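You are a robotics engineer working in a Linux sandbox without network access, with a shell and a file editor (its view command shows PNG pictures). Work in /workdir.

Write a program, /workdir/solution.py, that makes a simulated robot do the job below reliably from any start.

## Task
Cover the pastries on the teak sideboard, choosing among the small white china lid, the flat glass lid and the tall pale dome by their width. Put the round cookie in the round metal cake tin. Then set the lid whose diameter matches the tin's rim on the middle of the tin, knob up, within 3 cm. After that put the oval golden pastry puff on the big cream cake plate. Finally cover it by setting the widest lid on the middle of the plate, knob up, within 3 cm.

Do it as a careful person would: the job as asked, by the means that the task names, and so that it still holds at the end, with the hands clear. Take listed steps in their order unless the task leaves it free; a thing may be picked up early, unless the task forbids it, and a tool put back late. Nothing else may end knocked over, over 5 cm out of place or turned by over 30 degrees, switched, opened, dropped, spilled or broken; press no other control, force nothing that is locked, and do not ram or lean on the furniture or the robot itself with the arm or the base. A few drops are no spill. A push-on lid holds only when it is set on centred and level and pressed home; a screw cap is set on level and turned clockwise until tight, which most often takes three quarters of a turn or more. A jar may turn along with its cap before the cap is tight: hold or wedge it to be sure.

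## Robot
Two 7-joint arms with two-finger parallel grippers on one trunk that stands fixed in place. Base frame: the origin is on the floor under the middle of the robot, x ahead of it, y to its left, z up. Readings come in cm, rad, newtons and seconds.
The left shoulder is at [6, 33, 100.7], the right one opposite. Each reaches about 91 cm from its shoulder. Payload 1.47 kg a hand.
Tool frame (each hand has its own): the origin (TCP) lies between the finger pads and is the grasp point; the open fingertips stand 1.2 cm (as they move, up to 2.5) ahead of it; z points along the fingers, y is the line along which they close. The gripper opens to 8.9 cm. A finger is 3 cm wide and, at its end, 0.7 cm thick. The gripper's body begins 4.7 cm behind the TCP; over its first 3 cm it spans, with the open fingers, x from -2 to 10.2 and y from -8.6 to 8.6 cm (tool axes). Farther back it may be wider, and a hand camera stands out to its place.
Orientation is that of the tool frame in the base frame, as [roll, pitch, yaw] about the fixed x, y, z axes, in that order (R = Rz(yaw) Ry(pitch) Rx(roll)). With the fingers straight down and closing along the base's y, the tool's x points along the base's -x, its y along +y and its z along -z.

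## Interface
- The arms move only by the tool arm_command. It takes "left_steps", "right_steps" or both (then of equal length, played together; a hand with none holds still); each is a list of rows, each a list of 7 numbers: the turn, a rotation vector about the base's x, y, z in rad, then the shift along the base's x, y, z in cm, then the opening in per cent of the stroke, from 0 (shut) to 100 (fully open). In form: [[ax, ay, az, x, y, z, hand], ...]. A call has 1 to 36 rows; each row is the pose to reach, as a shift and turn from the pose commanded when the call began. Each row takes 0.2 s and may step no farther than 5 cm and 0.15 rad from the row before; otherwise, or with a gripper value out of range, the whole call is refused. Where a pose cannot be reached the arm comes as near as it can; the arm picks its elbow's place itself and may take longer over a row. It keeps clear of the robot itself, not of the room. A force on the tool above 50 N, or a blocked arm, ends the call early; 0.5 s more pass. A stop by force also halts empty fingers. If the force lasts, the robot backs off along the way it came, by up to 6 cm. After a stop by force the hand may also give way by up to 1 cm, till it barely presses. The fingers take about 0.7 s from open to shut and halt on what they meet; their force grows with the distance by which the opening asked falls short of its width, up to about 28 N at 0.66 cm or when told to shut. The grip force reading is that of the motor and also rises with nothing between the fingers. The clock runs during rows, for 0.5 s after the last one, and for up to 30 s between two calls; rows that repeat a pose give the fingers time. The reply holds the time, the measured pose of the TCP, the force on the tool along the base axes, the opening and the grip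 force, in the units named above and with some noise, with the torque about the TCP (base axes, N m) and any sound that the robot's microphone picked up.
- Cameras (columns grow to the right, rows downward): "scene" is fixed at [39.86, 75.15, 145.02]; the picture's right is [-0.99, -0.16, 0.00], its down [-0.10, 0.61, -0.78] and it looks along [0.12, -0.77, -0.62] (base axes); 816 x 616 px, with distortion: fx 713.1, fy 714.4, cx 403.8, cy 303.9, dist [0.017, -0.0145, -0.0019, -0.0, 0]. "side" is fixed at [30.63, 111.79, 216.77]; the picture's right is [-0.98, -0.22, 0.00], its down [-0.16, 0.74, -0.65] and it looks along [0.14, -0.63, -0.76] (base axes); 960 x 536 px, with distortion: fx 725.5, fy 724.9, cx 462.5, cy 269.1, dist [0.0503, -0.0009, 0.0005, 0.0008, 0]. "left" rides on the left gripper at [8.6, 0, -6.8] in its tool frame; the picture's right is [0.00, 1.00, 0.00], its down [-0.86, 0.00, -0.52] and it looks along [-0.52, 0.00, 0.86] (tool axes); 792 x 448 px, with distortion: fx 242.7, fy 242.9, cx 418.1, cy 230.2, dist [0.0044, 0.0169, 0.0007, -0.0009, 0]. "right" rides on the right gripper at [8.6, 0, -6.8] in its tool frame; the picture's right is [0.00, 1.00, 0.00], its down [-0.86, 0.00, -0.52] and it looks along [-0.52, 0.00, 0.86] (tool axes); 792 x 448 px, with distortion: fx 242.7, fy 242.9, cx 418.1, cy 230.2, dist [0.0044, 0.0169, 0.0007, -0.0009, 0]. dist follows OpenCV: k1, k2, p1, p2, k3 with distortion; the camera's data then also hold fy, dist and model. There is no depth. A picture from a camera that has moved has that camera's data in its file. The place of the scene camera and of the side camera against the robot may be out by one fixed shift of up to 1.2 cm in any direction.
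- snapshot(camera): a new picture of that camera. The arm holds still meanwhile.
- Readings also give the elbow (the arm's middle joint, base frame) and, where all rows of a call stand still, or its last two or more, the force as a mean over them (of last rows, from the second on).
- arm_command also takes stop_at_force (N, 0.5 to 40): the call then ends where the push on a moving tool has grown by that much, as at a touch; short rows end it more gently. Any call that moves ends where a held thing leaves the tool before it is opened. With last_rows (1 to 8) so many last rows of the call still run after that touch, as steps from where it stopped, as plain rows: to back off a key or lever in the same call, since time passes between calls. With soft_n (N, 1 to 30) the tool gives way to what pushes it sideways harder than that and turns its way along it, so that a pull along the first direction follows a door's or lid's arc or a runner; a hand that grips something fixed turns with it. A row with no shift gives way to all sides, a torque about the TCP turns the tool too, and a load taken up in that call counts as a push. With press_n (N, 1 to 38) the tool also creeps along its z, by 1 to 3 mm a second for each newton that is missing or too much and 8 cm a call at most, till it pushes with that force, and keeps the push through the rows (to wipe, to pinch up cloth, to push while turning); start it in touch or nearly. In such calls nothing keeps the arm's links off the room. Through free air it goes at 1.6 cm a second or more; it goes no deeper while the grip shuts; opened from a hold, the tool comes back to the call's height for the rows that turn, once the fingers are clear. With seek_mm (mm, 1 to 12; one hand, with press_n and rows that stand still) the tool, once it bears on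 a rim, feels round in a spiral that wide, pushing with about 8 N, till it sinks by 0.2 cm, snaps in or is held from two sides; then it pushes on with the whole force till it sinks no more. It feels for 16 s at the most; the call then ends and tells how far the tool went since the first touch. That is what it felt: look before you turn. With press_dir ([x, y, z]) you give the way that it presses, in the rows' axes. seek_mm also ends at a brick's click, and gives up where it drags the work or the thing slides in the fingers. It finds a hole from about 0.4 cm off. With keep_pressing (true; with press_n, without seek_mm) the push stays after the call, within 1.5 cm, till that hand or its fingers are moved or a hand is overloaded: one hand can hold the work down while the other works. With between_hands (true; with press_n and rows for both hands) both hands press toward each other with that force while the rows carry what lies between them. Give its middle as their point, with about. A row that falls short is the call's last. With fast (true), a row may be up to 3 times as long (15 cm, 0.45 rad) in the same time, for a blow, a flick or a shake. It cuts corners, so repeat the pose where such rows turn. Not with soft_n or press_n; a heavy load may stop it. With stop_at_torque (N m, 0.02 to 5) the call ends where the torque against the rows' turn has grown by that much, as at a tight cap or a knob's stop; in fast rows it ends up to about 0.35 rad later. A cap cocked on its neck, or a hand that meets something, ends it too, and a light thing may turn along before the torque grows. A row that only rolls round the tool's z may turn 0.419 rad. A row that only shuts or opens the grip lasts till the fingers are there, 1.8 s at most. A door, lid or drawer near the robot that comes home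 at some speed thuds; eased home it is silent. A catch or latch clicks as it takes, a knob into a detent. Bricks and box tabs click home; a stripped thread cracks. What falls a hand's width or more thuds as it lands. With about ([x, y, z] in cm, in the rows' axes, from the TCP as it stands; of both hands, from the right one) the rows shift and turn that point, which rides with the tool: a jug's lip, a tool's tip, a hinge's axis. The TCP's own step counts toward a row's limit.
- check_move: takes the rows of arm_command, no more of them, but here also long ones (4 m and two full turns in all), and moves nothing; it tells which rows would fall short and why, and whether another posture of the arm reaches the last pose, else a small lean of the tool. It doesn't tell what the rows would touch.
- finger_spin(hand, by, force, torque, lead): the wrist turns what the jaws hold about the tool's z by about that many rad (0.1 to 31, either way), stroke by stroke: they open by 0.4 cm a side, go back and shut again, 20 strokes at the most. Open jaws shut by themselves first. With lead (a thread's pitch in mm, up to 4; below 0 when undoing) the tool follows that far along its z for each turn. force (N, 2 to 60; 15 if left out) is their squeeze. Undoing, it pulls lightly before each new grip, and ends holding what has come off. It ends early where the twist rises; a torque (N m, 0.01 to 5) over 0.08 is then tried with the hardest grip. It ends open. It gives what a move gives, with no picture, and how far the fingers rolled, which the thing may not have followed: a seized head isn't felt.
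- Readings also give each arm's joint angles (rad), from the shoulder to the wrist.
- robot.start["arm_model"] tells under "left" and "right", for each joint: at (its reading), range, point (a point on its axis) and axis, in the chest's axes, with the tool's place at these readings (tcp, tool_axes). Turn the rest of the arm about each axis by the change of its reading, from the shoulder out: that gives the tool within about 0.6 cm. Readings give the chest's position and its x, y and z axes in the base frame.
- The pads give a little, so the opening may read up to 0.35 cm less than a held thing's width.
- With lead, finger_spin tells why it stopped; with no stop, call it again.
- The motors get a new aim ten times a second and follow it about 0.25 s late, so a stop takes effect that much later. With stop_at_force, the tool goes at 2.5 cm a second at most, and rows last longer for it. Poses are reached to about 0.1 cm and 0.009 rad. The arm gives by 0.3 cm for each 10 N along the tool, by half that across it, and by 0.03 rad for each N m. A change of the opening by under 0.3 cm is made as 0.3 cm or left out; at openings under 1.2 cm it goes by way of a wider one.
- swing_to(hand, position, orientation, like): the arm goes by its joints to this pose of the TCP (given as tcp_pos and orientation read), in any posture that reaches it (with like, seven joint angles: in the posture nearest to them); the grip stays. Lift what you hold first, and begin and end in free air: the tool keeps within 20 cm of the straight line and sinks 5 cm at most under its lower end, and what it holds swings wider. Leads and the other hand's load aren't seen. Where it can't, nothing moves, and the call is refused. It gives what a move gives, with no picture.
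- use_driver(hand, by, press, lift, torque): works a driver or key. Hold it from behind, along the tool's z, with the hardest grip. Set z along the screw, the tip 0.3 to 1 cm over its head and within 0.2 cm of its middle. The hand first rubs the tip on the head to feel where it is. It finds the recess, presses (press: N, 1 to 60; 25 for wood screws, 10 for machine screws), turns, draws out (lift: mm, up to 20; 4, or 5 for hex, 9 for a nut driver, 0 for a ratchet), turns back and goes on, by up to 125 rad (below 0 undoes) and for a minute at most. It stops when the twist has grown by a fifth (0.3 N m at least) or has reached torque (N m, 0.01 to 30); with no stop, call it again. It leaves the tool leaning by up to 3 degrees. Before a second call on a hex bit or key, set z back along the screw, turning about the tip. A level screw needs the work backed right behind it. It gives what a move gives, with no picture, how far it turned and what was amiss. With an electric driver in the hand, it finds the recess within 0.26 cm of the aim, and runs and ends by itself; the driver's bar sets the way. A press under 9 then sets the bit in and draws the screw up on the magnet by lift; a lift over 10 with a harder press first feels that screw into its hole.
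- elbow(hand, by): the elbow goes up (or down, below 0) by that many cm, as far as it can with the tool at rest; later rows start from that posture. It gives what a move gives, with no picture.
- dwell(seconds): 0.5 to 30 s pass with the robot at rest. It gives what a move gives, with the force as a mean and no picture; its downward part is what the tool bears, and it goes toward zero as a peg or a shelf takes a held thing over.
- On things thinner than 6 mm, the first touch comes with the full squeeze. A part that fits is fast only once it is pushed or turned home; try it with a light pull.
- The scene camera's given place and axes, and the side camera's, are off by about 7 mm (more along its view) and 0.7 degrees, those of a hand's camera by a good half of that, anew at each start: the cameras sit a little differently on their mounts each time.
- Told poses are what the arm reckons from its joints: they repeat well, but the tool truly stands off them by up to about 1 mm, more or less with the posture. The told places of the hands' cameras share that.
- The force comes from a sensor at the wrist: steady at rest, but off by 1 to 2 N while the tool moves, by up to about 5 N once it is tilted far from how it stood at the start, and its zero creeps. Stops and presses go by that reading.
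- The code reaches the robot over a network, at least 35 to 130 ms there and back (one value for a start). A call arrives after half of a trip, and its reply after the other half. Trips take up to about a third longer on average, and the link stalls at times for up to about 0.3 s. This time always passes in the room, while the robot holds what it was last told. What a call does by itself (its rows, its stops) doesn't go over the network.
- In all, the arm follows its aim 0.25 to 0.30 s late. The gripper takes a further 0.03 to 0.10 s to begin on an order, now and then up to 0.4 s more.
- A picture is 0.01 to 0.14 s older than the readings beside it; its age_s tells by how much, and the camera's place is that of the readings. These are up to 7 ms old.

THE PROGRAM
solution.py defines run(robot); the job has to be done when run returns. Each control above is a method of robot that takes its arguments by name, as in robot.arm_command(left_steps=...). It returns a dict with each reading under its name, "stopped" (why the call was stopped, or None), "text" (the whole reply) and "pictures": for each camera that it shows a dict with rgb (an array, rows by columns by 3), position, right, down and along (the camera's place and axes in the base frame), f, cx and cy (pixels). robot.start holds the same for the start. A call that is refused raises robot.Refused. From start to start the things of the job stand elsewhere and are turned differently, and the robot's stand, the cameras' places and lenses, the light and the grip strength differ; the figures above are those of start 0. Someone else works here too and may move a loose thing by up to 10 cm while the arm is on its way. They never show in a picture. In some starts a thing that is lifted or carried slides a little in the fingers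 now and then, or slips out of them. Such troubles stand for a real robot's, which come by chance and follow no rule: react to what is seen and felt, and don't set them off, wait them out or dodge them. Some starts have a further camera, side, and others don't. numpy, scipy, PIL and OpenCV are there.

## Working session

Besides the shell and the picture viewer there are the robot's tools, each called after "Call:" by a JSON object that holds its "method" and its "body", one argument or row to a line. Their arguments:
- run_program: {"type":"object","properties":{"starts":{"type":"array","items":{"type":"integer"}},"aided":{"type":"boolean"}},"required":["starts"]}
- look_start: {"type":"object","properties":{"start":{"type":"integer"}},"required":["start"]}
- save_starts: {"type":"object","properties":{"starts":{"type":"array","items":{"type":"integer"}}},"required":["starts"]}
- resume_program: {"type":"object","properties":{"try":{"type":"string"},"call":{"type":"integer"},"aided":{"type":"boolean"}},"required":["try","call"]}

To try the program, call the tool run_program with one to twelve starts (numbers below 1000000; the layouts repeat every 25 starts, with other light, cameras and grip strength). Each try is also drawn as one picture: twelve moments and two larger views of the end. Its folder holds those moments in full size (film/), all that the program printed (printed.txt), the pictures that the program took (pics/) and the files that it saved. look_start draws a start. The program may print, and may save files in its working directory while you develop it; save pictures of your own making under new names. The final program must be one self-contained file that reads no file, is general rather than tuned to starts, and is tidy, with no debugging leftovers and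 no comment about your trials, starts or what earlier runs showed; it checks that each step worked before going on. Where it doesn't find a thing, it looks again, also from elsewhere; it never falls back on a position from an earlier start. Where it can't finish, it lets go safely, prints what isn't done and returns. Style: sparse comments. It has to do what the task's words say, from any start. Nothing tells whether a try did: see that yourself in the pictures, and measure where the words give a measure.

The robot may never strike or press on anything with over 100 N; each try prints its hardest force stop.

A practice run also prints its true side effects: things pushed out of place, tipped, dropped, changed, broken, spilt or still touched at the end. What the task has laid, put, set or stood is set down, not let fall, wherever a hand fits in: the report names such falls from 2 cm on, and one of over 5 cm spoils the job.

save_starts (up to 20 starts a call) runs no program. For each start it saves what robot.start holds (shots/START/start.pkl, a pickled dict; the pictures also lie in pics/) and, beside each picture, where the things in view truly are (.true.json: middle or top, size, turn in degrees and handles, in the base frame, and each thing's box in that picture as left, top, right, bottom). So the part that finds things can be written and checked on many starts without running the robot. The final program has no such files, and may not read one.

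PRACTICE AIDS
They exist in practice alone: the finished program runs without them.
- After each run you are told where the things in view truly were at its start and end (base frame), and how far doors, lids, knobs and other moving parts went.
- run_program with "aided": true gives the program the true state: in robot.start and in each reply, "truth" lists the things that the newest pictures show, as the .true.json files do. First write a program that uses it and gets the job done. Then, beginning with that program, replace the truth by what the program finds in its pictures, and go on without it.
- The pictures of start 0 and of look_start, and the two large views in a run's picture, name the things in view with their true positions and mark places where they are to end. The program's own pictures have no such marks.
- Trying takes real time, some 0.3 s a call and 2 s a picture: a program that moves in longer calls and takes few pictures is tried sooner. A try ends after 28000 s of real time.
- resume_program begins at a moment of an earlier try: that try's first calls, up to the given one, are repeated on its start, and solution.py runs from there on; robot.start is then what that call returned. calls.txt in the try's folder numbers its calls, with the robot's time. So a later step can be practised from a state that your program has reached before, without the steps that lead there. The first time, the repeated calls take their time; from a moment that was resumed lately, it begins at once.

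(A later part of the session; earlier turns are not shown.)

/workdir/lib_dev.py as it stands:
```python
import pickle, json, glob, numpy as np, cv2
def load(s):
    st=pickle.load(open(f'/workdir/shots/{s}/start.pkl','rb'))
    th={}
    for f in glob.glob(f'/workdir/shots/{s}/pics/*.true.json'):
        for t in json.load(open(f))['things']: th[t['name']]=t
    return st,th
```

View /workdir/shots/10/pics/000_side.png

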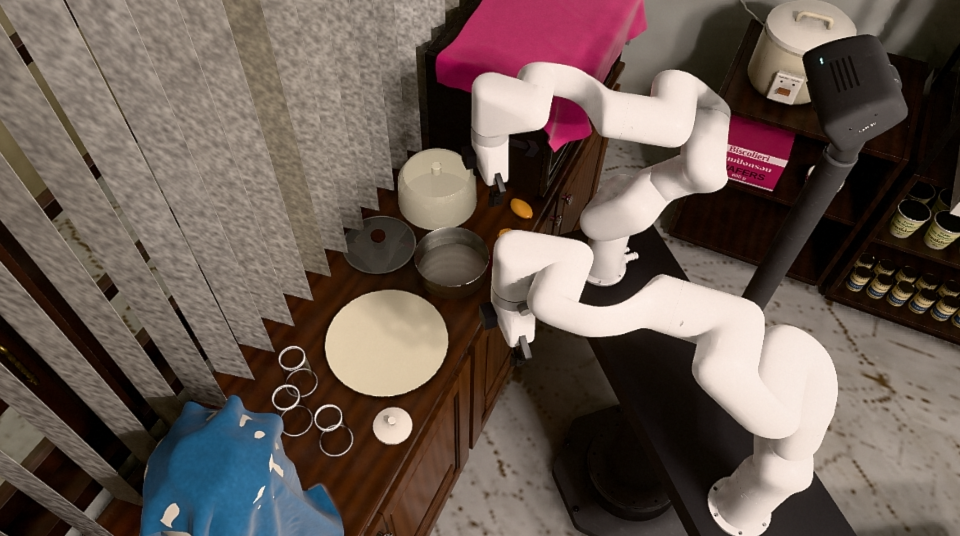

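View /workdir/shots/10/pics/000_right.png

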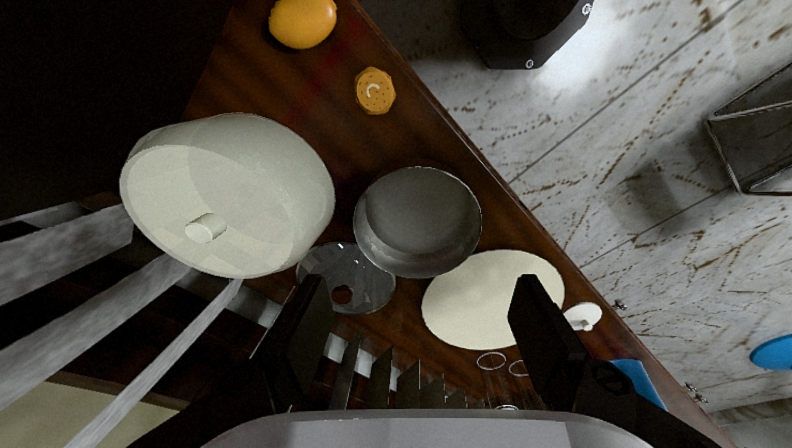

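View /workdir/shots/12/pics/000_scene.png

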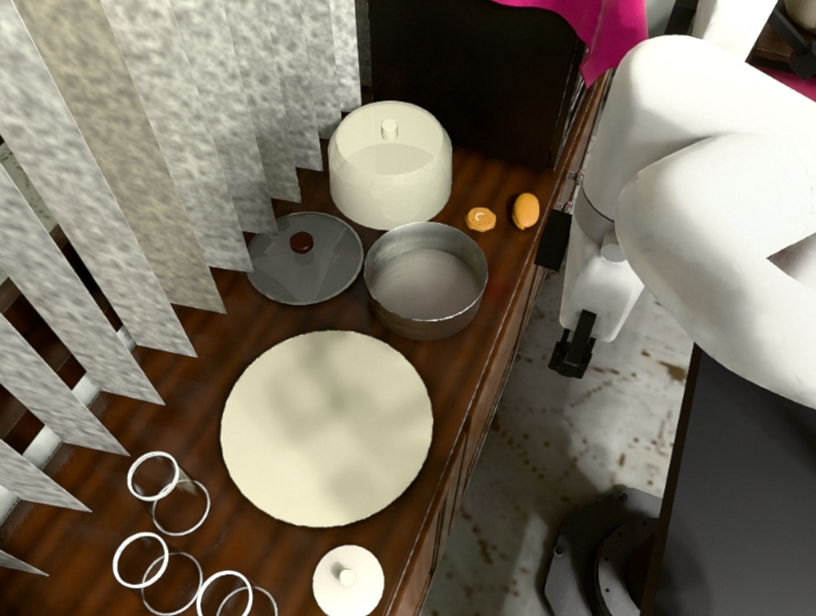

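```bash
cd /workdir; cat >> lib_dev.py <<'E'
np.set_printoptions(precision=2,suppress=True,linewidth=160)
def Kd(p): return np.array([[p['f'],0,p['cx']],[0,p.get('fy',p['f']),p['cy']],[0,0,1.]]),np.array(p.get('dist',[0]*5),float)
def Rc(p): return np.array([p['right'],p['down'],p['along']],float)
def proj(p,X):
    X=np.atleast_2d(X).astype(float); K,d=Kd(p)
    return cv2.projectPoints((X-p['position'])@Rc(p).T,np.zeros(3),np.zeros(3),K,d)[0][:,0]
def rays(p,uv):
    K,d=Kd(p); n=cv2.undistortPoints(np.atleast_2d(uv).astype(float)[:,None],K,d)[:,0]
    r=np.c_[n,np.ones(len(n))]@Rc(p); return r/np.linalg.norm(r,axis=1)[:,None]
def onz(p,uv,z):
    r=rays(p,uv); o=np.array(p['position']); return o+r*((z-o[2])/r[:,2])[:,None]
def toS(th):
    "base -> frame of layout 0"
    a=np.radians(-90-th['cake plate']['yaw']); R=np.array([[np.cos(a),-np.sin(a),0],[np.sin(a),np.cos(a),0],[0,0,1]])
    t=np.array([63,25,83.9])-R@th['cake plate']['centre']; return R,t
def camS(p,th):
    R,t=toS(th); q=dict(p); q['position']=R@p['position']+t
    for k in ('right','down','along'): q[k]=R@p[k]
    return q
def tri(obs):
    A=np.zeros((3,3));b=np.zeros(3)
    for p,uv in obs:
        r=rays(p,uv)[0]; M=np.eye(3)-np.outer(r,r); A+=M; b+=M@p['position']
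    return np.linalg.solve(A,b)
def loadpic(f):
    p=json.load(open(f.replace('.png','.json')))
    for k in ('position','right','down','along'): p[k]=np.array(p[k],float)
    p['rgb']=cv2.imread(f)[:,:,::-1].copy(); return p
E
python3 -c "
from lib_dev import *
st,th=load(12); p=camS(st['pictures']['scene'],th)
uv=[(48,575),(91,511),(130,455),(164,404),(197,356),(226,312),(254,271),(278,235),(300,201),(322,170)]
for z in [86,88,90,92,94]:
    P=onz(p,uv,z); print(z,P[:,0].mean().round(2),np.diff(P[:,1]).mean().round(3),P[:,1])
st,th=load(0); p=camS(st['pictures']['scene'],th)
uv=[(27,511),(67,450),(103,398),(133,352)]
for z in [86,88,90,92,94]:
    P=onz(p,uv,z); print(z,P[:,0].mean().round(2),np.diff(P[:,1]).mean().round(3),P[:,1])
st,th=load(10); p=camS(st['pictures']['side'],th)
uv=[(254,379),(275,351),(294,325),(313,300),(329,276),(347,252)]
for z in [86,88,90,92,94]:
    P=onz(p,uv,z); print(z,P[:,0].mean().round(2),np.diff(P[:,1]).mean().round(3),P[:,1])
ims=[]
for s in [21,13]:
    st,th=load(s); p=st['pictures']['scene']
    u,v=proj(p,np.array(th['glass pot lid']['centre'])+[-6,-10,5])[0].astype(int)
    ims.append(cv2.resize(p['rgb'][v-110:v+110,u-140:u+140,::-1],None,fx=3.4,fy=3.4,interpolation=cv2.INTER_CUBIC))
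cv2.imwrite('v/a.jpg',np.hstack(ims))
"
```

```text
86 82.14 -7.689 [ 54.38  46.59  39.    31.47  23.65  15.88   7.93   0.41  -7.22 -14.82]
88 81.04 -7.495 [ 54.39  46.79  39.39  32.05  24.42  16.85   9.1    1.77  -5.66 -13.07]
90 79.94 -7.302 [ 54.39  47.    39.78  32.63  25.2   17.82  10.28   3.13  -4.11 -11.33]
92 78.85 -7.109 [54.4  47.2  40.17 33.21 25.98 18.8  11.45  4.49 -2.56 -9.58]
94 77.75 -6.916 [54.4  47.4  40.56 33.79 26.76 19.77 12.62  5.85 -1.   -7.84]
86 82.81 -7.744 [39.37 31.69 24.   16.14]
88 81.35 -7.481 [40.58 33.17 25.73 18.14]
90 79.9 -7.219 [41.79 34.64 27.46 20.14]
92 78.44 -6.956 [43.   36.11 29.2  22.14]
94 76.98 -6.694 [44.22 37.58 30.93 24.13]
86 83.34 -7.681 [46.3  38.6  31.11 23.46 15.97  7.9 ]
88 82.31 -7.572 [46.96 39.37 31.98 24.44 17.06  9.1 ]
90 81.29 -7.463 [47.62 40.14 32.86 25.42 18.15 10.3 ]
92 80.26 -7.354 [48.28 40.9  33.73 26.4  19.24 11.5 ]
94 79.23 -7.246 [48.93 41.67 34.6  27.38 20.32 12.71]
```

View /workdir/v/a.jpg

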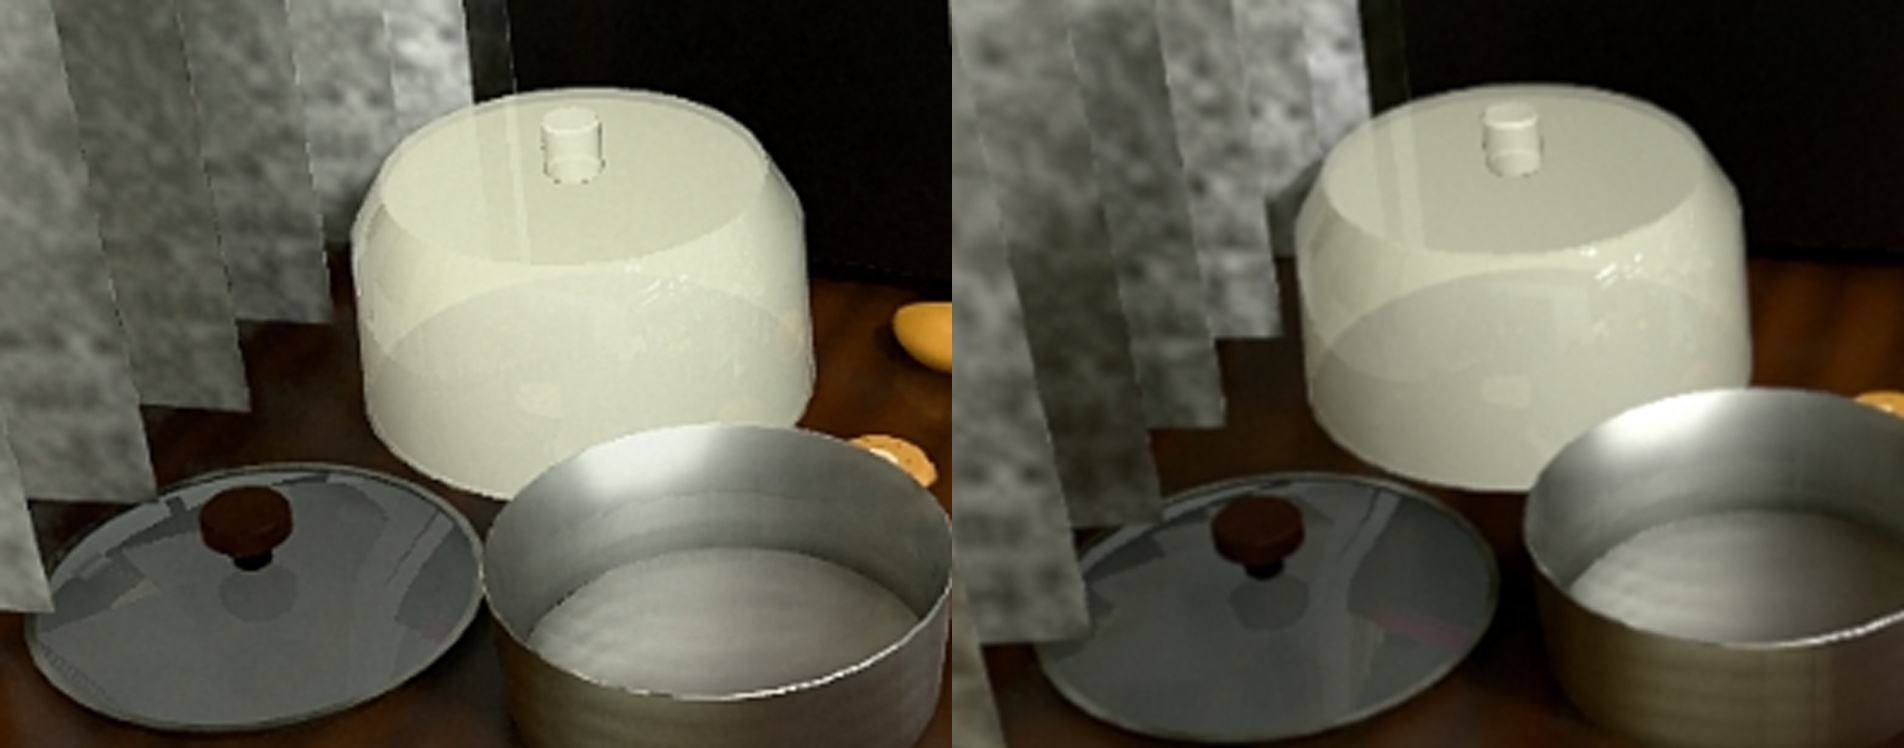

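```bash
cd /workdir; cat > ov.py <<'E'
from lib_dev import *
def line(im,p,P,c,sc=1):
    P=np.array(P,float); Q=np.concatenate([np.linspace(a,b,20) for a,b in zip(P[:-1],P[1:])])
    ok=((Q-p['position'])@p['along']>0.35*np.linalg.norm(Q-p['position'],axis=1)); uv=(proj(p,Q)+.5)*sc-.5
    for i in range(len(Q)-1):
        if ok[i] and ok[i+1]: cv2.line(im,tuple((uv[i]*16).astype(int)),tuple((uv[i+1]*16).astype(int)),c,1,cv2.LINE_AA,4)
def box(im,p,lo,hi,c,sc=1,T=lambda x:x):
    for ax in range(3):
        for i in (0,1):
            for j in (0,1):
                a=np.array(lo,float);b=a.copy();b[ax]=hi[ax]
                for k,s in zip([(ax+1)%3,(ax+2)%3],(i,j)):
                    a[k]=b[k]=hi[k] if s else lo[k]
                line(im,p,[T(a),T(b)],c,sc)
def circ(im,p,c,r,col,sc=1):
    a=np.linspace(0,2*np.pi,40); line(im,p,np.c_[c[0]+r*np.cos(a),c[1]+r*np.sin(a),np.full(40,c[2])],col,sc)
E
python3 -c "
from ov import *
from scipy.spatial.transform import Rotation as Ro
ims=[]
for s,cam in [(9,'scene'),(12,'side'),(21,'scene'),(35,'scene')]:
    st,th=load(s); p=camS(st['pictures'][cam],th); im=p['rgb'][:,:,::-1].copy()
    im=(255*(im/255.)**0.6).astype(np.uint8)
    box(im,p,[47,-95,83],[83,-31,119],(0,255,0))
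    line(im,p,[[45.5,-90,83],[45.5,90,83]],(0,255,255))
    line(im,p,[[82.8,-30,86],[82.8,70,86]],(0,255,255))
    box(im,p,[47,60,83],[83,100,120],(255,0,0))
    for c in [(61,50),(75,42)]: circ(im,p,[*c,94.5],3.25,(0,0,255))
    p=st['pictures'][cam]
    for h in ('left','right'):
        R=Ro.from_euler('xyz',st[h+'_orientation']).as_matrix(); T=lambda x:R@x+st[h+'_tcp_pos']
        box(im,p,[6.8,-2.2,-9.5],[10.2,2.2,-5],(0,0,255),T=T)
        box(im,p,[-3.75,-5.2,-15],[3.75,5.2,-6.6],(255,0,255),T=T)
        box(im,p,[-1.5,-5.2,-3],[1.5,5.2,1.2],(255,255,0),T=T)
    c=np.zeros((616,960,3),np.uint8); c[:im.shape[0],:im.shape[1]]=im; ims.append(c)
cv2.imwrite('v/a.jpg',np.vstack([np.hstack(ims[:2]),np.hstack(ims[2:])]))
"
```

```text
(no output)
```

View /workdir/v/a.jpg

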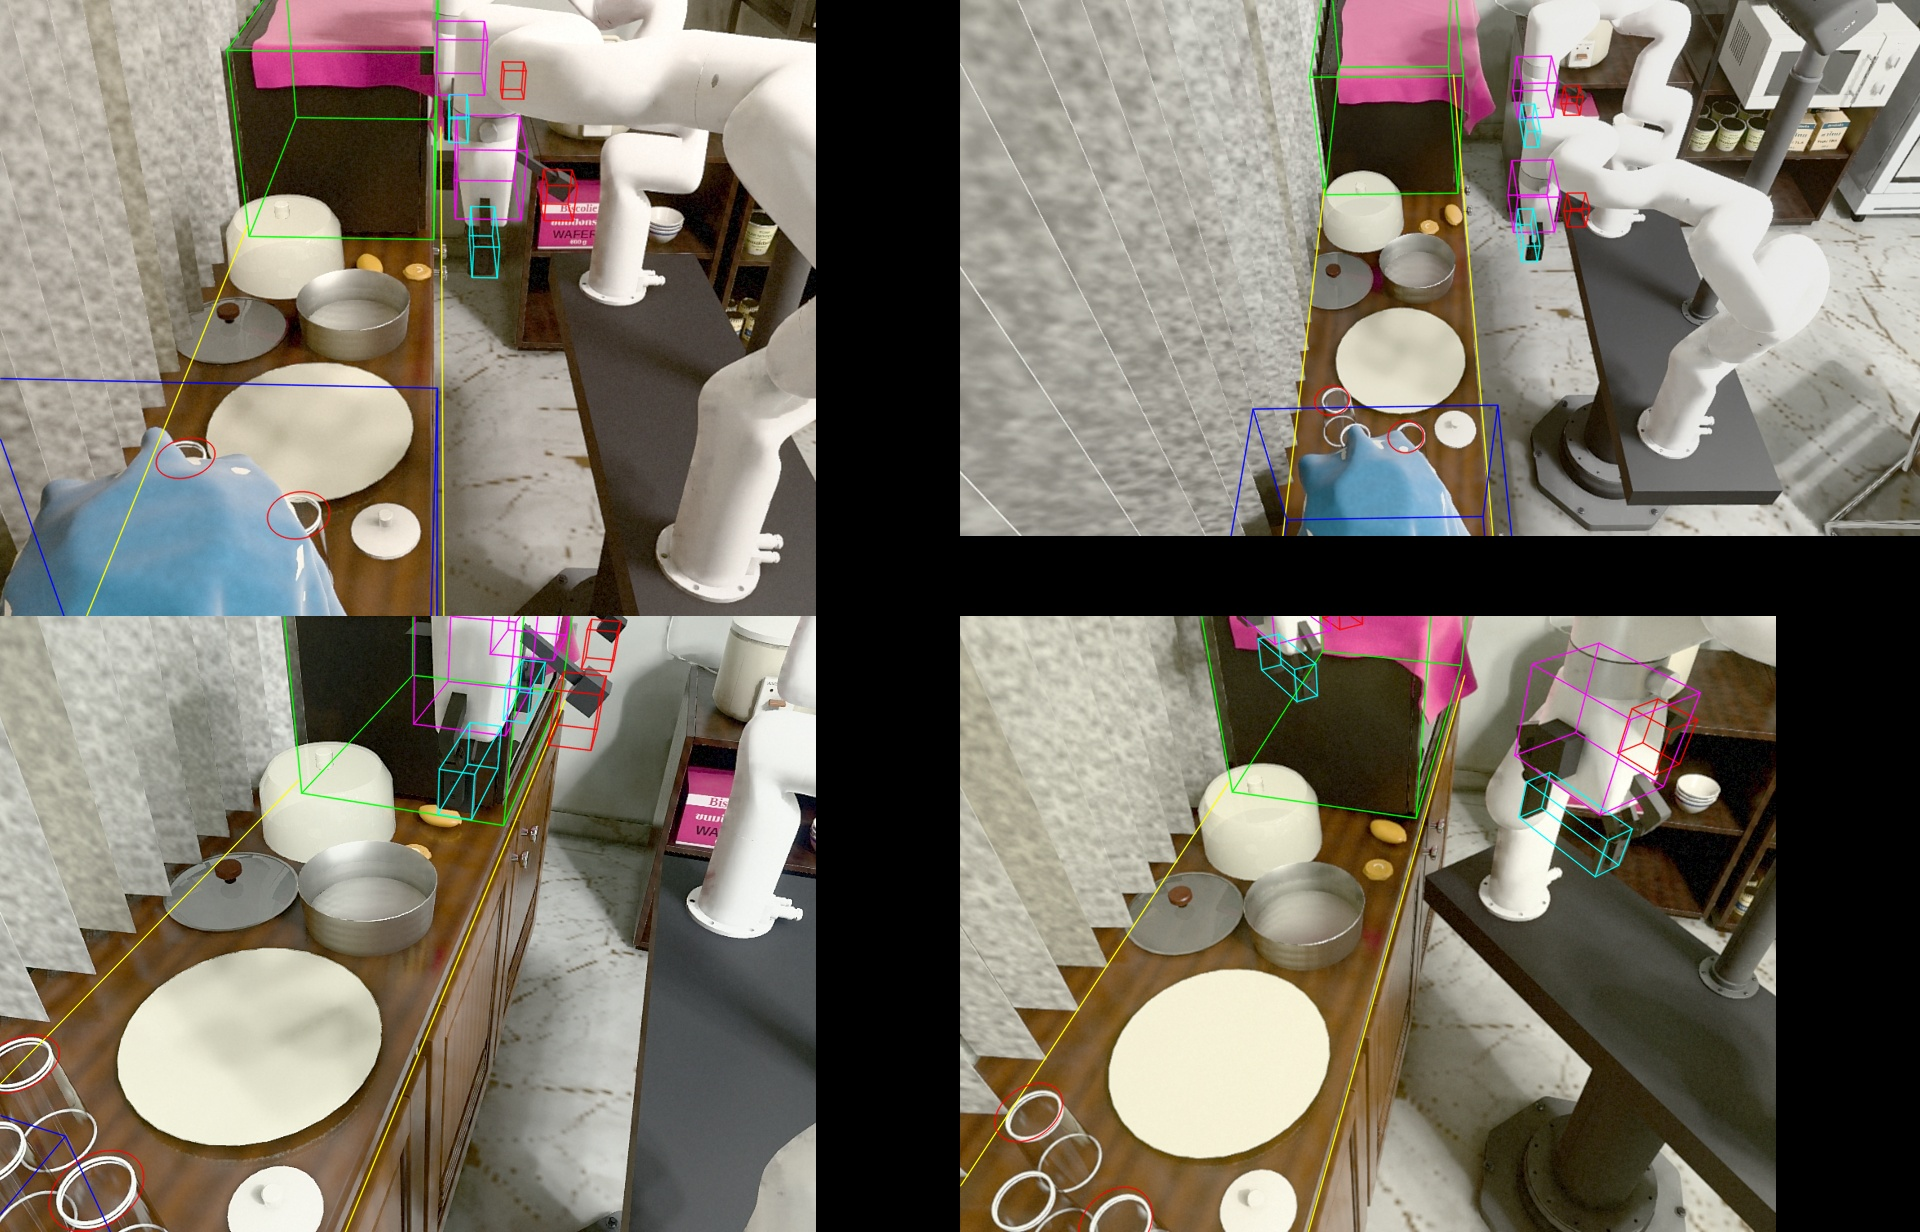

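```bash
cd /workdir; mkdir -p parts; cat > parts/kin0.py <<'E'
import numpy as np, cv2
from scipy.spatial.transform import Rotation as Rot
np.set_printoptions(precision=2,suppress=True,linewidth=160)
def tool(az,tilt):
    ca,sa,ct,st=np.cos(az),np.sin(az),np.cos(tilt),np.sin(tilt)
    return np.array([[ct*ca,sa,st*ca],[ct*sa,-ca,st*sa],[st,0,-ct]])
class Kin:
    def __init__(s,start,side):
        m=start['arm_model'][side]; C=np.array(start['chest axes']).T; o=np.array(start['chest position'])
        s.q0=np.array(m['at']); s.lim=np.array(m['range']); s.pt=np.array(m['point'])@C.T+o; ax=np.array(m['axis'])@C.T
        s.ax=ax/np.linalg.norm(ax,axis=1)[:,None]; s.tcp=C@m['tcp']+o; s.R0=Rot.from_matrix(C@np.array(m['tool_axes']).T).as_matrix()
        s.K=np.array([np.cross(np.eye(3),a) for a in s.ax]); s.K2=s.K@s.K
    def fk(s,q):
        q=np.atleast_2d(q); n=len(q); R=np.tile(np.eye(3),(n,1,1)); t=np.zeros((n,3)); P=[];A=[]
        for j in range(7):
            p=R@s.pt[j]+t; P.append(p); A.append(R@s.ax[j]); d=(q[:,j]-s.q0[j])[:,None,None]
            R=R@(np.eye(3)+np.sin(d)*s.K[j]+(1-np.cos(d))*s.K2[j]); t=p-R@s.pt[j]
        return R@s.tcp+t,R@s.R0,np.stack(P,1),np.stack(A,1)
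    def ik(s,p,R,q,it=60):
        q=np.array(np.atleast_2d(q),float)
        for _ in range(it):
            x,Rx,P,A=s.fk(q)
            e=np.c_[p-x,25*Rot.from_matrix(R@Rx.transpose(0,2,1)).as_rotvec()]
            J=np.concatenate([np.cross(A,x[:,None]-P),25*A],2)
            dq=(J@np.linalg.solve(J.transpose(0,2,1)@J+1.0*np.eye(6),e[:,:,None]))[:,:,0]
            q=np.clip(q+dq*np.minimum(1,.3/(np.abs(dq).max(1,keepdims=True)+1e-9)),s.lim[:,0]+.03,s.lim[:,1]-.03)
        return q,np.linalg.norm(e,axis=1)
E
python3 -c "
from lib_dev import *
exec(open('parts/kin0.py').read())
for s in [0,11,19,10]:
    st,th=load(s); print('start',s)
    for nm,side,off in [('glass pot lid','left',2.7),('glass pot lid','right',2.7),('cake dome','right',6.5),('cake plate','right',13.5),('cake dome','left',6.5),('cake plate','right',2.5),('curry puff','left',1),('round cake tin','right',0),('round cake tin','left',0)]:
        k=Kin(st,side); c=np.array(th[nm]['centre'])+[0,0,off]; az0=np.arctan2(*(c-k.pt[0])[1::-1])
        AZ,T=np.meshgrid(np.radians([-45,-30,-15,0,15,30,45]),np.radians(np.arange(0,80,5)),indexing='ij')
        R=np.array([tool(az0+a,t) for a,t in zip(AZ.ravel(),T.ravel())]); q=np.tile(k.q0,(len(R),1)); q[:,6]+=np.pi
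        q,e=k.ik(c,R,q,100); ok=(e<.1).reshape(AZ.shape)
        print('  %-15s %-5s +%4.1f az0 %4.0f min tilt by azimuth'%(nm,side,off,np.degrees(az0)),[int(5*np.argmax(o)) if o.any() else None for o in ok])
"
```

```text
start 0
  glass pot lid   left  + 2.7 az0  -24 min tilt by azimuth [30, 25, 20, 20, 20, 25, 30]
  glass pot lid   right + 2.7 az0   25 min tilt by azimuth [35, 25, 25, 25, 25, 25, 35]
  cake dome       right + 6.5 az0   12 min tilt by azimuth [0, 0, 0, 0, 0, 0, 0]
  cake plate      right +13.5 az0   45 min tilt by azimuth [45, 35, 30, 30, 30, 35, 45]
  cake dome       left  + 6.5 az0  -38 min tilt by azimuth [60, 45, 40, 40, 40, 45, 60]
  cake plate      right + 2.5 az0   45 min tilt by azimuth [35, 30, 25, 25, 25, 30, 35]
  curry puff      left  + 1.0 az0  -52 min tilt by azimuth [0, 0, 0, 0, 0, 0, 0]
  round cake tin  right + 0.0 az0   32 min tilt by azimuth [0, 0, 0, 0, 0, 0, 0]
  round cake tin  left  + 0.0 az0  -32 min tilt by azimuth [0, 0, 0, 0, 0, 0, 0]
start 11
  glass pot lid   left  + 2.7 az0  -19 min tilt by azimuth [50, 35, 30, 30, 30, 35, 45]
  glass pot lid   right + 2.7 az0   27 min tilt by azimuth [None, 55, 45, 45, 45, 55, None]
  cake dome       right + 6.5 az0   15 min tilt by azimuth [15, 15, 15, 15, 15, 15, 15]
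  cake plate      right +13.5 az0   45 min tilt by azimuth [None, 65, 55, 50, 55, 65, None]
  cake dome       left  + 6.5 az0  -33 min tilt by azimuth [None, 50, 45, 40, 45, 50, 70]
  cake plate      right + 2.5 az0   45 min tilt by azimuth [None, 70, 55, 50, 55, 70, None]
  curry puff      left  + 1.0 az0  -44 min tilt by azimuth [10, 10, 10, 10, 10, 10, 10]
  round cake tin  right + 0.0 az0   33 min tilt by azimuth [0, 0, 0, 0, 0, 0, 0]
  round cake tin  left  + 0.0 az0  -26 min tilt by azimuth [0, 0, 0, 0, 0, 0, 0]
start 19
  glass pot lid   left  + 2.7 az0  -21 min tilt by azimuth [None, None, 55, 55, 55, 75, None]
  glass pot lid   right + 2.7 az0   22 min tilt by azimuth [None, None, 65, 60, 65, None, None]
  cake dome       right + 6.5 az0   10 min tilt by azimuth [30, 25, 20, 20, 20, 25, 30]
  cake plate      right +13.5 az0   41 min tilt by azimuth [None, 65, 55, 55, 55, 65, None]
  cake dome       left  + 6.5 az0  -34 min tilt by azimuth [None, None, None, None, None, None, None]
  cake plate      right + 2.5 az0   41 min tilt by azimuth [None, 70, 55, 50, 55, 75, None]
  curry puff      left  + 1.0 az0  -45 min tilt by azimuth [40, 30, 30, 25, 30, 30, 40]
  round cake tin  right + 0.0 az0   28 min tilt by azimuth [0, 0, 0, 0, 0, 0, 0]
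  round cake tin  left  + 0.0 az0  -28 min tilt by azimuth [0, 0, 0, 0, 0, 0, 0]
start 10
  glass pot lid   left  + 2.7 az0  -57 min tilt by azimuth [None, None, None, None, None, None, None]
  glass pot lid   right + 2.7 az0  -19 min tilt by azimuth [0, 0, 0, 0, 0, 50, None]
  cake dome       right + 6.5 az0  -38 min tilt by azimuth [0, 0, 0, 0, 50, 65, None]
  cake plate      right +13.5 az0    9 min tilt by azimuth [0, 0, None, None, 50, 65, None]
  cake dome       left  + 6.5 az0  -69 min tilt by azimuth [None, None, None, None, None, None, None]
  cake plate      right + 2.5 az0    9 min tilt by azimuth [0, 0, None, None, 40, 55, None]
  curry puff      left  + 1.0 az0  -79 min tilt by azimuth [60, 45, 35, 35, 35, 45, 60]
  round cake tin  right + 0.0 az0   -8 min tilt by azimuth [0, 0, None, None, 40, None, None]
  round cake tin  left  + 0.0 az0  -61 min tilt by azimuth [35, 30, 25, 25, 25, 30, 35]
```

```bash
cd /workdir; cat > parts/mot0.py <<'E'
import pickle
class Bot:
    def __init__(s,robot):
        s.r=robot; s.last=robot.start; s.open={h:min(100,robot.start[h+'_finger_gap']/8.88*100) for h in ('left','right')}; s.kin={h:Kin(robot.start,h) for h in s.open}
        s.truth={t['name']:t for t in robot.start.get('truth',[])}
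    def pose(s,h): return np.array(s.last[h+'_tcp_pos']),Rot.from_euler('xyz',s.last[h+'_orientation']).as_matrix()
    def note(s,r,h,tag=''):
        s.last=r
        for t in r.get('truth',[]) or []: s.truth[t['name']]=t
        p,R=s.pose(h)
        print(f"{tag} t={r['time']:.1f} {h} p={p} az={np.degrees(np.arctan2(R[1,0],R[0,0])):.1f} tilt={np.degrees(np.arcsin(R[2,0])):.1f} F={r[h+'_force']} T={r[h+'_ft_torque']} gap={r[h+'_finger_gap']} grip={r[h+'_finger_force']} q={r[h+'_joint angles']} el={r[h+'_elbow']} stop={r['stopped']} pics={list(r.get('pictures') or [])}")
    def move(s,h,way,step=3.5,turn=.12,tag='',hold=0,**kw):
        p0,R0=s.pose(h); pts=[]; p,R=p0,R0
        for q,Q in way:
            q=np.array(q,float); w=Rot.from_matrix(Q@R.T).as_rotvec(); n=int(max(1,np.ceil(np.linalg.norm(q-p)/step),np.ceil(np.linalg.norm(w)/turn)))
            pts+=[(p+(q-p)*i/n,Rot.from_rotvec(w*i/n).as_matrix()@R) for i in range(1,n+1)]; p,R=q,Q
        pts+=[pts[-1]]*hold
        while pts:
            p0,R0=s.pose(h); rows=[]
            while pts and len(rows)<36:
                w=Rot.from_matrix(pts[0][1]@R0.T).as_rotvec()
                if np.linalg.norm(w)>2.9: break
                rows.append([*map(float,w),*map(float,pts.pop(0)[0]-p0),float(s.open[h])])
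            r=s.r.arm_command(**{h+'_steps':rows},**kw); s.note(r,h,tag)
            if r['stopped']: break
        return r
    def grip(s,h,gap,n=1,tag='grip'):
        s.open[h]=float(np.clip(gap/8.88*100,0,100)); r=s.r.arm_command(**{h+'_steps':[[0,0,0,0,0,0,s.open[h]]]*n}); s.note(r,h,tag); return r
    def snap(s,cam):
        r=s.r.snapshot(camera=cam); s.last=r
        for t in r.get('truth',[]) or []: s.truth[t['name']]=t
        return r['pictures'][cam]
    def tr(s,*names):
        for n in names:
            t=s.truth.get(n); print('   truth',n,t and (t['centre'],t.get('yaw'),t.get('tilt'),t.get('foot_top_z')))
rad=np.radians
E
cat > parts/ex1.py <<'E'
def run(robot):
    b=Bot(robot); h='left'
    p,R=b.pose(h)
    r=b.move(h,[(p+[0,0,3],R)],tag='up'); print(r['text']); print([k for k in r])
    print(robot.check_move(left_steps=[[0,0,0,30,0,0,100],[0,0,0,60,0,0,100]]))
    b.move(h,[([40,14,118],tool(rad(258),0)),([45,14,116],tool(rad(-20),0)),([52,12,112],tool(rad(-20),rad(31)))],tag='survey')
    b.snap('left'); b.snap('scene')
    L=np.array(b.truth['glass pot lid']['centre']); a=rad(-20); t=rad(55); R=tool(a,t); u=np.array([np.cos(a),np.sin(a),0])
    g=np.array([L[0],L[1],88.05])-1.15*u
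    b.grip(h,5.5)
    b.move(h,[(g-12*u+[0,0,14],R)],tag='hover'); b.snap('left'); b.snap('scene')
    b.move(h,[(g-2*u+[0,0,4],R)],tag='near'); b.snap('left'); b.snap('scene'); b.snap('side')
    b.move(h,[(g,R)],tag='at',stop_at_force=4); b.snap('left'); b.snap('scene'); b.tr('glass pot lid')
    b.grip(h,0,3); b.snap('left'); b.tr('glass pot lid')
    for i in range(5):
        p,_=b.pose(h); b.move(h,[(p+[0,0,.6],R)],tag='lift',hold=3,stop_at_force=8); b.snap('scene'); b.tr('glass pot lid')
    b.move(h,[(g,R)],tag='down',stop_at_force=8); b.grip(h,5.5)
    b.move(h,[(g-12*u+[0,0,14],R)],tag='hover')
E
cat parts/kin0.py parts/mot0.py parts/ex1.py > solution.py
```

```text
(no output)
```

Call:
{"method": "run_program", "body": {
  "starts": [0],
  "aided": true
}}

```text
start 0: the program crashed; ended at 11 s after 9 calls; force stops 0; side effects: none; picture: runs/003_start0/film.png
truly, at the start (base frame, cm): cashew cookie middle [53.1, -13.7, 83.4], turned 81.0 degrees; round cake tin middle [59.0, 0.0, 86.0], turned -90.0 degrees; glass pot lid middle [79.0, 1.0, 85.2], turned -90.0 degrees; curry puff middle [50.3, -23.5, 84.3], turned -128.0 degrees; cake plate middle [63.0, 25.0, 83.9], turned -90.0 degrees; cake dome middle [72.7, -19.0, 89.5], turned -90.0 degrees; big black oven door middle [48.0, -57.4, 103.1], turned to 0.0 degrees (shut 0.0, open 88.0)
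truly, at the end (base frame, cm): cashew cookie middle [53.1, -13.7, 83.4], turned 81.0 degrees; round cake tin middle [59.0, 0.0, 86.0], turned -90.0 degrees; glass pot lid middle [79.0, 1.0, 85.2], turned -90.0 degrees; curry puff middle [50.3, -23.5, 84.3], turned -128.0 degrees; cake plate middle [63.0, 25.0, 83.9], turned -90.0 degrees; cake dome middle [72.7, -19.0, 89.5], turned -90.0 degrees; drinking glass middle [75.0, 42.0, 88.8], turned -90.0 degrees; china mug lid middle [52.0, 42.0, 84.5], turned -90.0 degrees; big black oven door middle [48.0, -57.4, 103.1], turned to 0.0 degrees (shut 0.0, open 88.0)
truly, parts that move: big black oven door turns from 0 (shut) to 88 (open) degrees: 0 at the start, 0 to 0 on the way, 0 at the end
e reaches the last pose from here)', 'truth': [{'name': 'cashew cookie', 'centre': [53.1, -13.7, 83.4], 'size': [4.8, 4.8, 0.9], 'yaw': 81.0, 'tilt': 0, 'foot_top_z': [83.0, 83.9]}, {'name': 'round cake tin', 'centre': [59.0, 0.0, 86.0], 'size': [17.1, 18.0, 6.0], 'yaw': -90.0, 'tilt': 0, 'foot_top_z': [83.0, 89.0]}, {'name': 'glass pot lid', 'centre': [79.0, 1.0, 85.2], 'size': [17.8, 17.8, 4.4], 'yaw': -90.0, 'tilt': 0, 'foot_top_z': [83.0, 87.4]}, {'name': 'curry puff', 'centre': [50.3, -23.5, 84.3], 'size': [6.8, 3.8, 2.5], 'yaw': -128.0, 'tilt': 0, 'foot_top_z': [83.0, 85.5]}, {'name': 'cake plate', 'centre': [63.0, 25.0, 83.9], 'size': [25.9, 25.9, 1.8], 'yaw': -90.0, 'tilt': 0, 'foot_top_z': [83.0, 84.8]}, {'name': 'cake dome', 'centre': [72.7, -19.0, 89.5], 'size': [19.8, 20.8, 13.1], 'yaw': -90.0, 'tilt': 0, 'foot_top_z': [83.0, 96.1]}, {'name': 'big black oven door', 'centre': [48.0, -57.4, 103.1], 'handles': [[44.2, -57.3, 117.5]], 'moves': 'turns', 'axis': [0.0, -1.0, 0.0], 'pivot': [48.2, -61.0, 85.4], 'now': 0.0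, 'shut_open': [0.0, 88.0]}], 'pictures': {}}
survey t=7.3 left p=[ 51.95  11.98 112.03] az=-20.1 tilt=30.9 F=[0.2, -0.1, -0.2] T=[-0.01, 0.0, 0.01] gap=8.88 grip=0.0 q=[0.538, -0.304, -0.08, 2.121, -0.11, 0.791, 0.159] el=[2.99, 35.29, 130.21] stop=None pics=[]
grip t=8.4 left p=[ 52.04  12.01 112.03] az=-20.1 tilt=31.0 F=[0.2, -0.1, -0.4] T=[-0.01, -0.01, 0.0] gap=5.47 grip=0.0 q=[0.538, -0.302, -0.082, 2.121, -0.11, 0.787, 0.157] el=[2.99, 35.29, 130.21] stop=None pics=[]
hover t=11.0 left p=[ 66.61   5.61 102.09] az=-20.0 tilt=55.0 F=[0.3, -0.3, -0.2] T=[0.0, 0.0, 0.02] gap=5.47 grip=0.2 q=[0.693, 0.25, -0.387, 2.04, -0.721, -0.126, 0.775] el=[16.47, 26.91, 127.91] stop=None pics=[]
Traceback (most recent call last):
  File "solution.py", line 75, in run
    b.move(h,[(g-2*u+[0,0,4],R)],tag='near'); b.snap('left'); b.snap('scene'); b.snap('side')
    ~~~~~~^^^^^^^^^^^^^^^^^^^^^^^^^^^^^^^^^^
  File "solution.py", line 40, in move
    p0,R0=s.pose(h); pts=[]; p,R=p0,R0
          ~~~~~~^^^
  File "solution.py", line 33, in pose
    def pose(s,h): return np.array(s.last[h+'_tcp_pos']),Rot.from_euler('xyz',s.last[h+'_orientation']).as_matrix()
                                   ~~~~~~^^^^^^^^^^^^^^
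KeyError: 'left_tcp_pos'
```

```bash
cd /workdir; cut -c1-700 runs/003_start0/printed.txt | head -32; ls runs/003_start0 runs/003_start0/pics; cat runs/003_start0/calls.txt | cut -c1-150
sed -i 's/r=s.r.snapshot(camera=cam); s.last=r/r=s.r.snapshot(camera=cam)/' parts/mot0.py
sed -i "s/; print(r\['text'\]); print(\[k for k in r\])//; /check_move/d" parts/ex1.py
cat parts/kin0.py parts/mot0.py parts/ex1.py > solution.py
```

```text
up t=0.8 left p=[ 37.39  11.77 118.18] az=180.0 tilt=0.0 F=[0.3, -0.2, -0.1] T=[0.02, 0.03, 0.0] gap=8.88 grip=0.0 q=[0.867, -0.271, -0.215, 1.691, -0.058, 1.716, -2.491] el=[5.01, 35.89, 130.3] stop=None pics=[]
time: 0.8
left_tcp_pos: [37.39, 11.77, 118.18]
left_orientation: [3.142, 0.0, -3.142]
left_force: [0.3, -0.2, -0.1]
left_ft_torque: [0.02, 0.03, 0.0]
left_finger_gap: 8.88
left_finger_force: 0.0
left_joint angles: [0.867, -0.271, -0.215, 1.691, -0.058, 1.716, -2.491]
left_elbow: [5.01, 35.89, 130.3]
right_tcp_pos: [35.67, -16.12, 111.75]
right_orientation: [-3.142, 0.0, -3.141]
right_force: [0.1, -0.1, 0.1]
right_ft_torque: [0.02, 0.01, 0.0]
right_finger_gap: 8.88
right_finger_force: 0.1
right_joint angles: [0.984, -0.48, -0.34, 2.033, -0.155, 1.566, -2.459]
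right_elbow: [2.41, -41.61, 129.01]
left joints allow a turn about the tool's z of: [0.524, -5.76]
chest position: [0.0, 0.0, 100.69]
chest axes: [[1.0, 0.0, -0.0001], [0.0, 1.0, 0.0], [0.0001, 0.0, 1.0]]
['stopped', 'text', 'time', 'left_tcp_pos', 'left_orientation', 'left_force', 'left_ft_torque', 'left_finger_gap', 'left_finger_force', 'left_joint angles', 'left_elbow', 'right_tcp_pos', 'right_orientation', 'right_force', 'right_ft_torque', 'right_finger_gap', 'right_finger_force', 'right_joint angles', 'right_elbow', "left joints allow a turn about the tool's z of", 'chest position', 'chest axes', 'truth', 'pictures']
{'stopped': None, 'text': 'left hand would fall short: row 1, 2 (row 1: the arm is stretched; short by 8.6 cm and 0.0 rad; no clear posture reaches the last pose from here)', 'left hand would fall short': 'row 1, 2 (row 1: the arm is stretched; short by 8.6 cm and 0.0 rad; no clear posture reaches the last pose from here)', 'truth': [{'name': 'cashew cookie', 'centre': [53.1, -13.7, 83.4], 'size': [4.8, 4.8, 0.9], 'yaw': 81.0, 'tilt': 0, 'foot_top_z': [83.0, 83.9]}, {'name': 'round cake tin', 'centre': [59.0, 0.0, 86.0], 'size': [17.1, 18.0, 6.0], 'yaw': -90.0, 'tilt': 0, 'foot_top_z': [83.0, 89.0]}, {'name': 'glass pot lid', 'centre': [79.0, 1.0, 85.2], 'size': [17.8, 17.8, 4.4], 'yaw': -90
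survey t=7.3 left p=[ 51.95  11.98 112.03] az=-20.1 tilt=30.9 F=[0.2, -0.1, -0.2] T=[-0.01, 0.0, 0.01] gap=8.88 grip=0.0 q=[0.538, -0.304, -0.08, 2.121, -0.11, 0.791, 0.159] el=[2.99, 35.29, 130.21] stop=None pics=[]
grip t=8.4 left p=[ 52.04  12.01 112.03] az=-20.1 tilt=31.0 F=[0.2, -0.1, -0.4] T=[-0.01, -0.01, 0.0] gap=5.47 grip=0.0 q=[0.538, -0.302, -0.082, 2.121, -0.11, 0.787, 0.157] el=[2.99, 35.29, 130.21] stop=None pics=[]
hover t=11.0 left p=[ 66.61   5.61 102.09] az=-20.0 tilt=55.0 F=[0.3, -0.3, -0.2] T=[0.0, 0.0, 0.02] gap=5.47 grip=0.2 q=[0.693, 0.25, -0.387, 2.04, -0.721, -0.126, 0.775] el=[16.47, 26.91, 127.91] stop=None pics=[]
Traceback (most recent call last):
  File "solution.py", line 75, in run
runs/003_start0:
calls.txt
film
film.png
pics
printed.txt
solution.py

runs/003_start0/pics:
000_left.json
000_left.png
000_right.json
000_right.png
000_scene.json
000_scene.png
000_side.json
000_side.png
005_left.json
005_left.png
006_scene.json
006_scene.png
009_left.json
009_left.png
010_scene.json
010_scene.png
1 0.8 s arm_command
2 0.9 s check_move
3 7.3 s arm_command
4 7.3 s snapshot
5 7.4 s snapshot
6 8.4 s arm_command
7 11.0 s arm_command
8 11.0 s snapshot
9 11.1 s snapshot
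```

Call:
{"method": "run_program", "body": {
  "starts": [0],
  "aided": true
}}

```text
start 0: the program ran to its end; ended at 30 s after 30 calls; force stops 0; side effects: none; picture: runs/004_start0/film.png
truly, at the start (base frame, cm): cashew cookie middle [53.1, -13.7, 83.4], turned 81.0 degrees; round cake tin middle [59.0, 0.0, 86.0], turned -90.0 degrees; glass pot lid middle [79.0, 1.0, 85.2], turned -90.0 degrees; curry puff middle [50.3, -23.5, 84.3], turned -128.0 degrees; cake plate middle [63.0, 25.0, 83.9], turned -90.0 degrees; cake dome middle [72.7, -19.0, 89.5], turned -90.0 degrees; big black oven door middle [48.0, -57.4, 103.1], turned to 0.0 degrees (shut 0.0, open 88.0)
truly, at the end (base frame, cm): cashew cookie middle [53.1, -13.7, 83.4], turned 81.0 degrees; round cake tin middle [59.0, 0.0, 86.0], turned -90.0 degrees; glass pot lid middle [79.0, 1.1, 85.2], turned -93.0 degrees; curry puff middle [50.3, -23.5, 84.3], turned -128.0 degrees; cake plate middle [63.0, 25.0, 83.9], turned -90.0 degrees; cake dome middle [72.7, -19.0, 89.5], turned -90.0 degrees; drinking glass middle [75.0, 42.0, 88.8], turned -90.0 degrees; china mug lid middle [52.0, 42.0, 84.5], turned -90.0 degrees; big black oven door middle [48.0, -57.4, 103.1], turned to 0.0 degrees (shut 0.0, open 88.0)
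truly, parts that move: big black oven door turns from 0 (shut) to 88 (open) degrees: 0 at the start, 0 to 0 on the way, 0 at the end
57, 0.866, -0.309, 1.513, -0.613, -0.23, 0.799] el=[28.52, 20.8, 115.89] stop=None pics=[]
   truth glass pot lid ([79.0, 1.0, 85.2], -90.0, 0, [83.0, 87.4])
grip t=18.0 left p=[77.91  1.46 87.95] az=-19.7 tilt=55.2 F=[-0.3, -0.4, -0.3] T=[0.07, 0.08, 0.01] gap=3.52 grip=27.9 q=[0.557, 0.866, -0.309, 1.513, -0.613, -0.23, 0.799] el=[28.52, 20.8, 115.89] stop=None pics=[]
   truth glass pot lid ([79.0, 1.0, 85.2], -90.0, 0, [83.0, 87.4])
lift t=19.5 left p=[77.88  1.43 88.53] az=-20.3 tilt=54.9 F=[0.3, -0.4, -2.6] T=[0.03, 0.04, 0.04] gap=3.52 grip=28.3 q=[0.548, 0.85, -0.291, 1.515, -0.623, -0.206, 0.791] el=[28.41, 21.1, 116.27] stop=None pics=[]
   truth glass pot lid ([79.0, 1.0, 85.8], -90.0, 0, [83.5, 88.1])
lift t=21.0 left p=[77.91  1.43 89.16] az=-19.6 tilt=55.0 F=[0.1, -0.2, -2.9] T=[-0.01, -0.02, 0.02] gap=3.52 grip=27.3 q=[0.534, 0.836, -0.272, 1.517, -0.627, -0.201, 0.785] el=[28.38, 21.39, 116.6] stop=None pics=[]
   truth glass pot lid ([79.0, 1.0, 86.4], -90.0, 0, [84.2, 88.6])
lift t=22.5 left p=[77.94  1.44 89.75] az=-20.3 tilt=54.8 F=[0.2, -0.1, -2.7] T=[0.0, 0.01, 0.0] gap=3.52 grip=27.3 q=[0.522, 0.822, -0.253, 1.515, -0.635, -0.176, 0.775] el=[28.2, 21.71, 116.91] stop=None pics=[]
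   truth glass pot lid ([79.0, 1.0, 87.0], -90.0, 1, [84.7, 89.3])
lift t=24.0 left p=[77.89  1.35 90.37] az=-19.9 tilt=55.1 F=[0.3, -0.2, -2.8] T=[0.0, 0.06, -0.01] gap=3.52 grip=27.6 q=[0.531, 0.81, -0.258, 1.522, -0.632, -0.175, 0.78] el=[28.0, 21.69, 117.2] stop=None pics=[]
   truth glass pot lid ([79.0, 1.0, 87.6], -90.0, 0, [85.3, 89.9])
lift t=25.5 left p=[77.87  1.4  90.87] az=-19.8 tilt=54.8 F=[0.3, 0.1, -5.9] T=[0.02, 0.16, 0.04] gap=3.52 grip=26.9 q=[0.515, 0.794, -0.236, 1.524, -0.637, -0.155, 0.77] el=[27.92, 22.0, 117.6] stop=None pics=[]
   truth glass pot lid ([78.8, 1.1, 88.1], -92.0, 7, [84.4, 91.8])
down t=27.3 left p=[78.01  1.44 88.27] az=-20.4 tilt=55.4 F=[-0.2, 0.0, -0.8] T=[0.02, -0.11, 0.09] gap=3.47 grip=26.8 q=[0.557, 0.864, -0.307, 1.511, -0.606, -0.229, 0.784] el=[28.49, 20.89, 115.88] stop=None pics=[]
grip t=28.2 left p=[77.92  1.41 88.15] az=-20.4 tilt=55.4 F=[0.2, 0.0, -0.3] T=[-0.02, -0.02, 0.0] gap=5.57 grip=0.1 q=[0.564, 0.864, -0.314, 1.515, -0.602, -0.232, 0.785] el=[28.48, 20.69, 115.9] stop=None pics=[]
hover t=30.2 left p=[ 66.63   5.52 102.1 ] az=-19.5 tilt=55.1 F=[0.3, -0.2, 0.0] T=[0.01, 0.03, 0.02] gap=5.57 grip=0.1 q=[0.745, 0.255, -0.435, 2.047, -0.672, -0.131, 0.745] el=[16.3, 26.51, 127.89] stop=None pics=[]
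```

```bash
cd /workdir; ls runs/004_start0/pics/*.png | xargs -n1 basename | tr '\n' ' '; python3 -c "
from lib_dev import *
d='runs/004_start0/pics/'
fs=sorted(glob.glob(d+'*_left.png'))[1:5]
ims=[cv2.imread(f) for f in fs]
cv2.imwrite('v/a.jpg',np.vstack([np.hstack(ims[:2]),np.hstack(ims[2:])]))
fs=sorted(glob.glob(d+'*_scene.png'))
ims=[cv2.resize((255*(cv2.imread(f)[60:400,130:470]/255.)**.7).astype(np.uint8),None,fx=2.4,fy=2.4,interpolation=cv2.INTER_CUBIC) for f in (fs[4],fs[-1])]
cv2.imwrite('v/b.jpg',np.hstack(ims))
"
```

```text
000_left.png 000_right.png 000_scene.png 000_side.png 004_left.png 005_scene.png 008_left.png 009_scene.png 011_left.png 012_scene.png 013_side.png 015_left.png 016_scene.png 018_left.png 020_scene.png 022_scene.png 024_scene.png 026_scene.png 028_scene.png 
```

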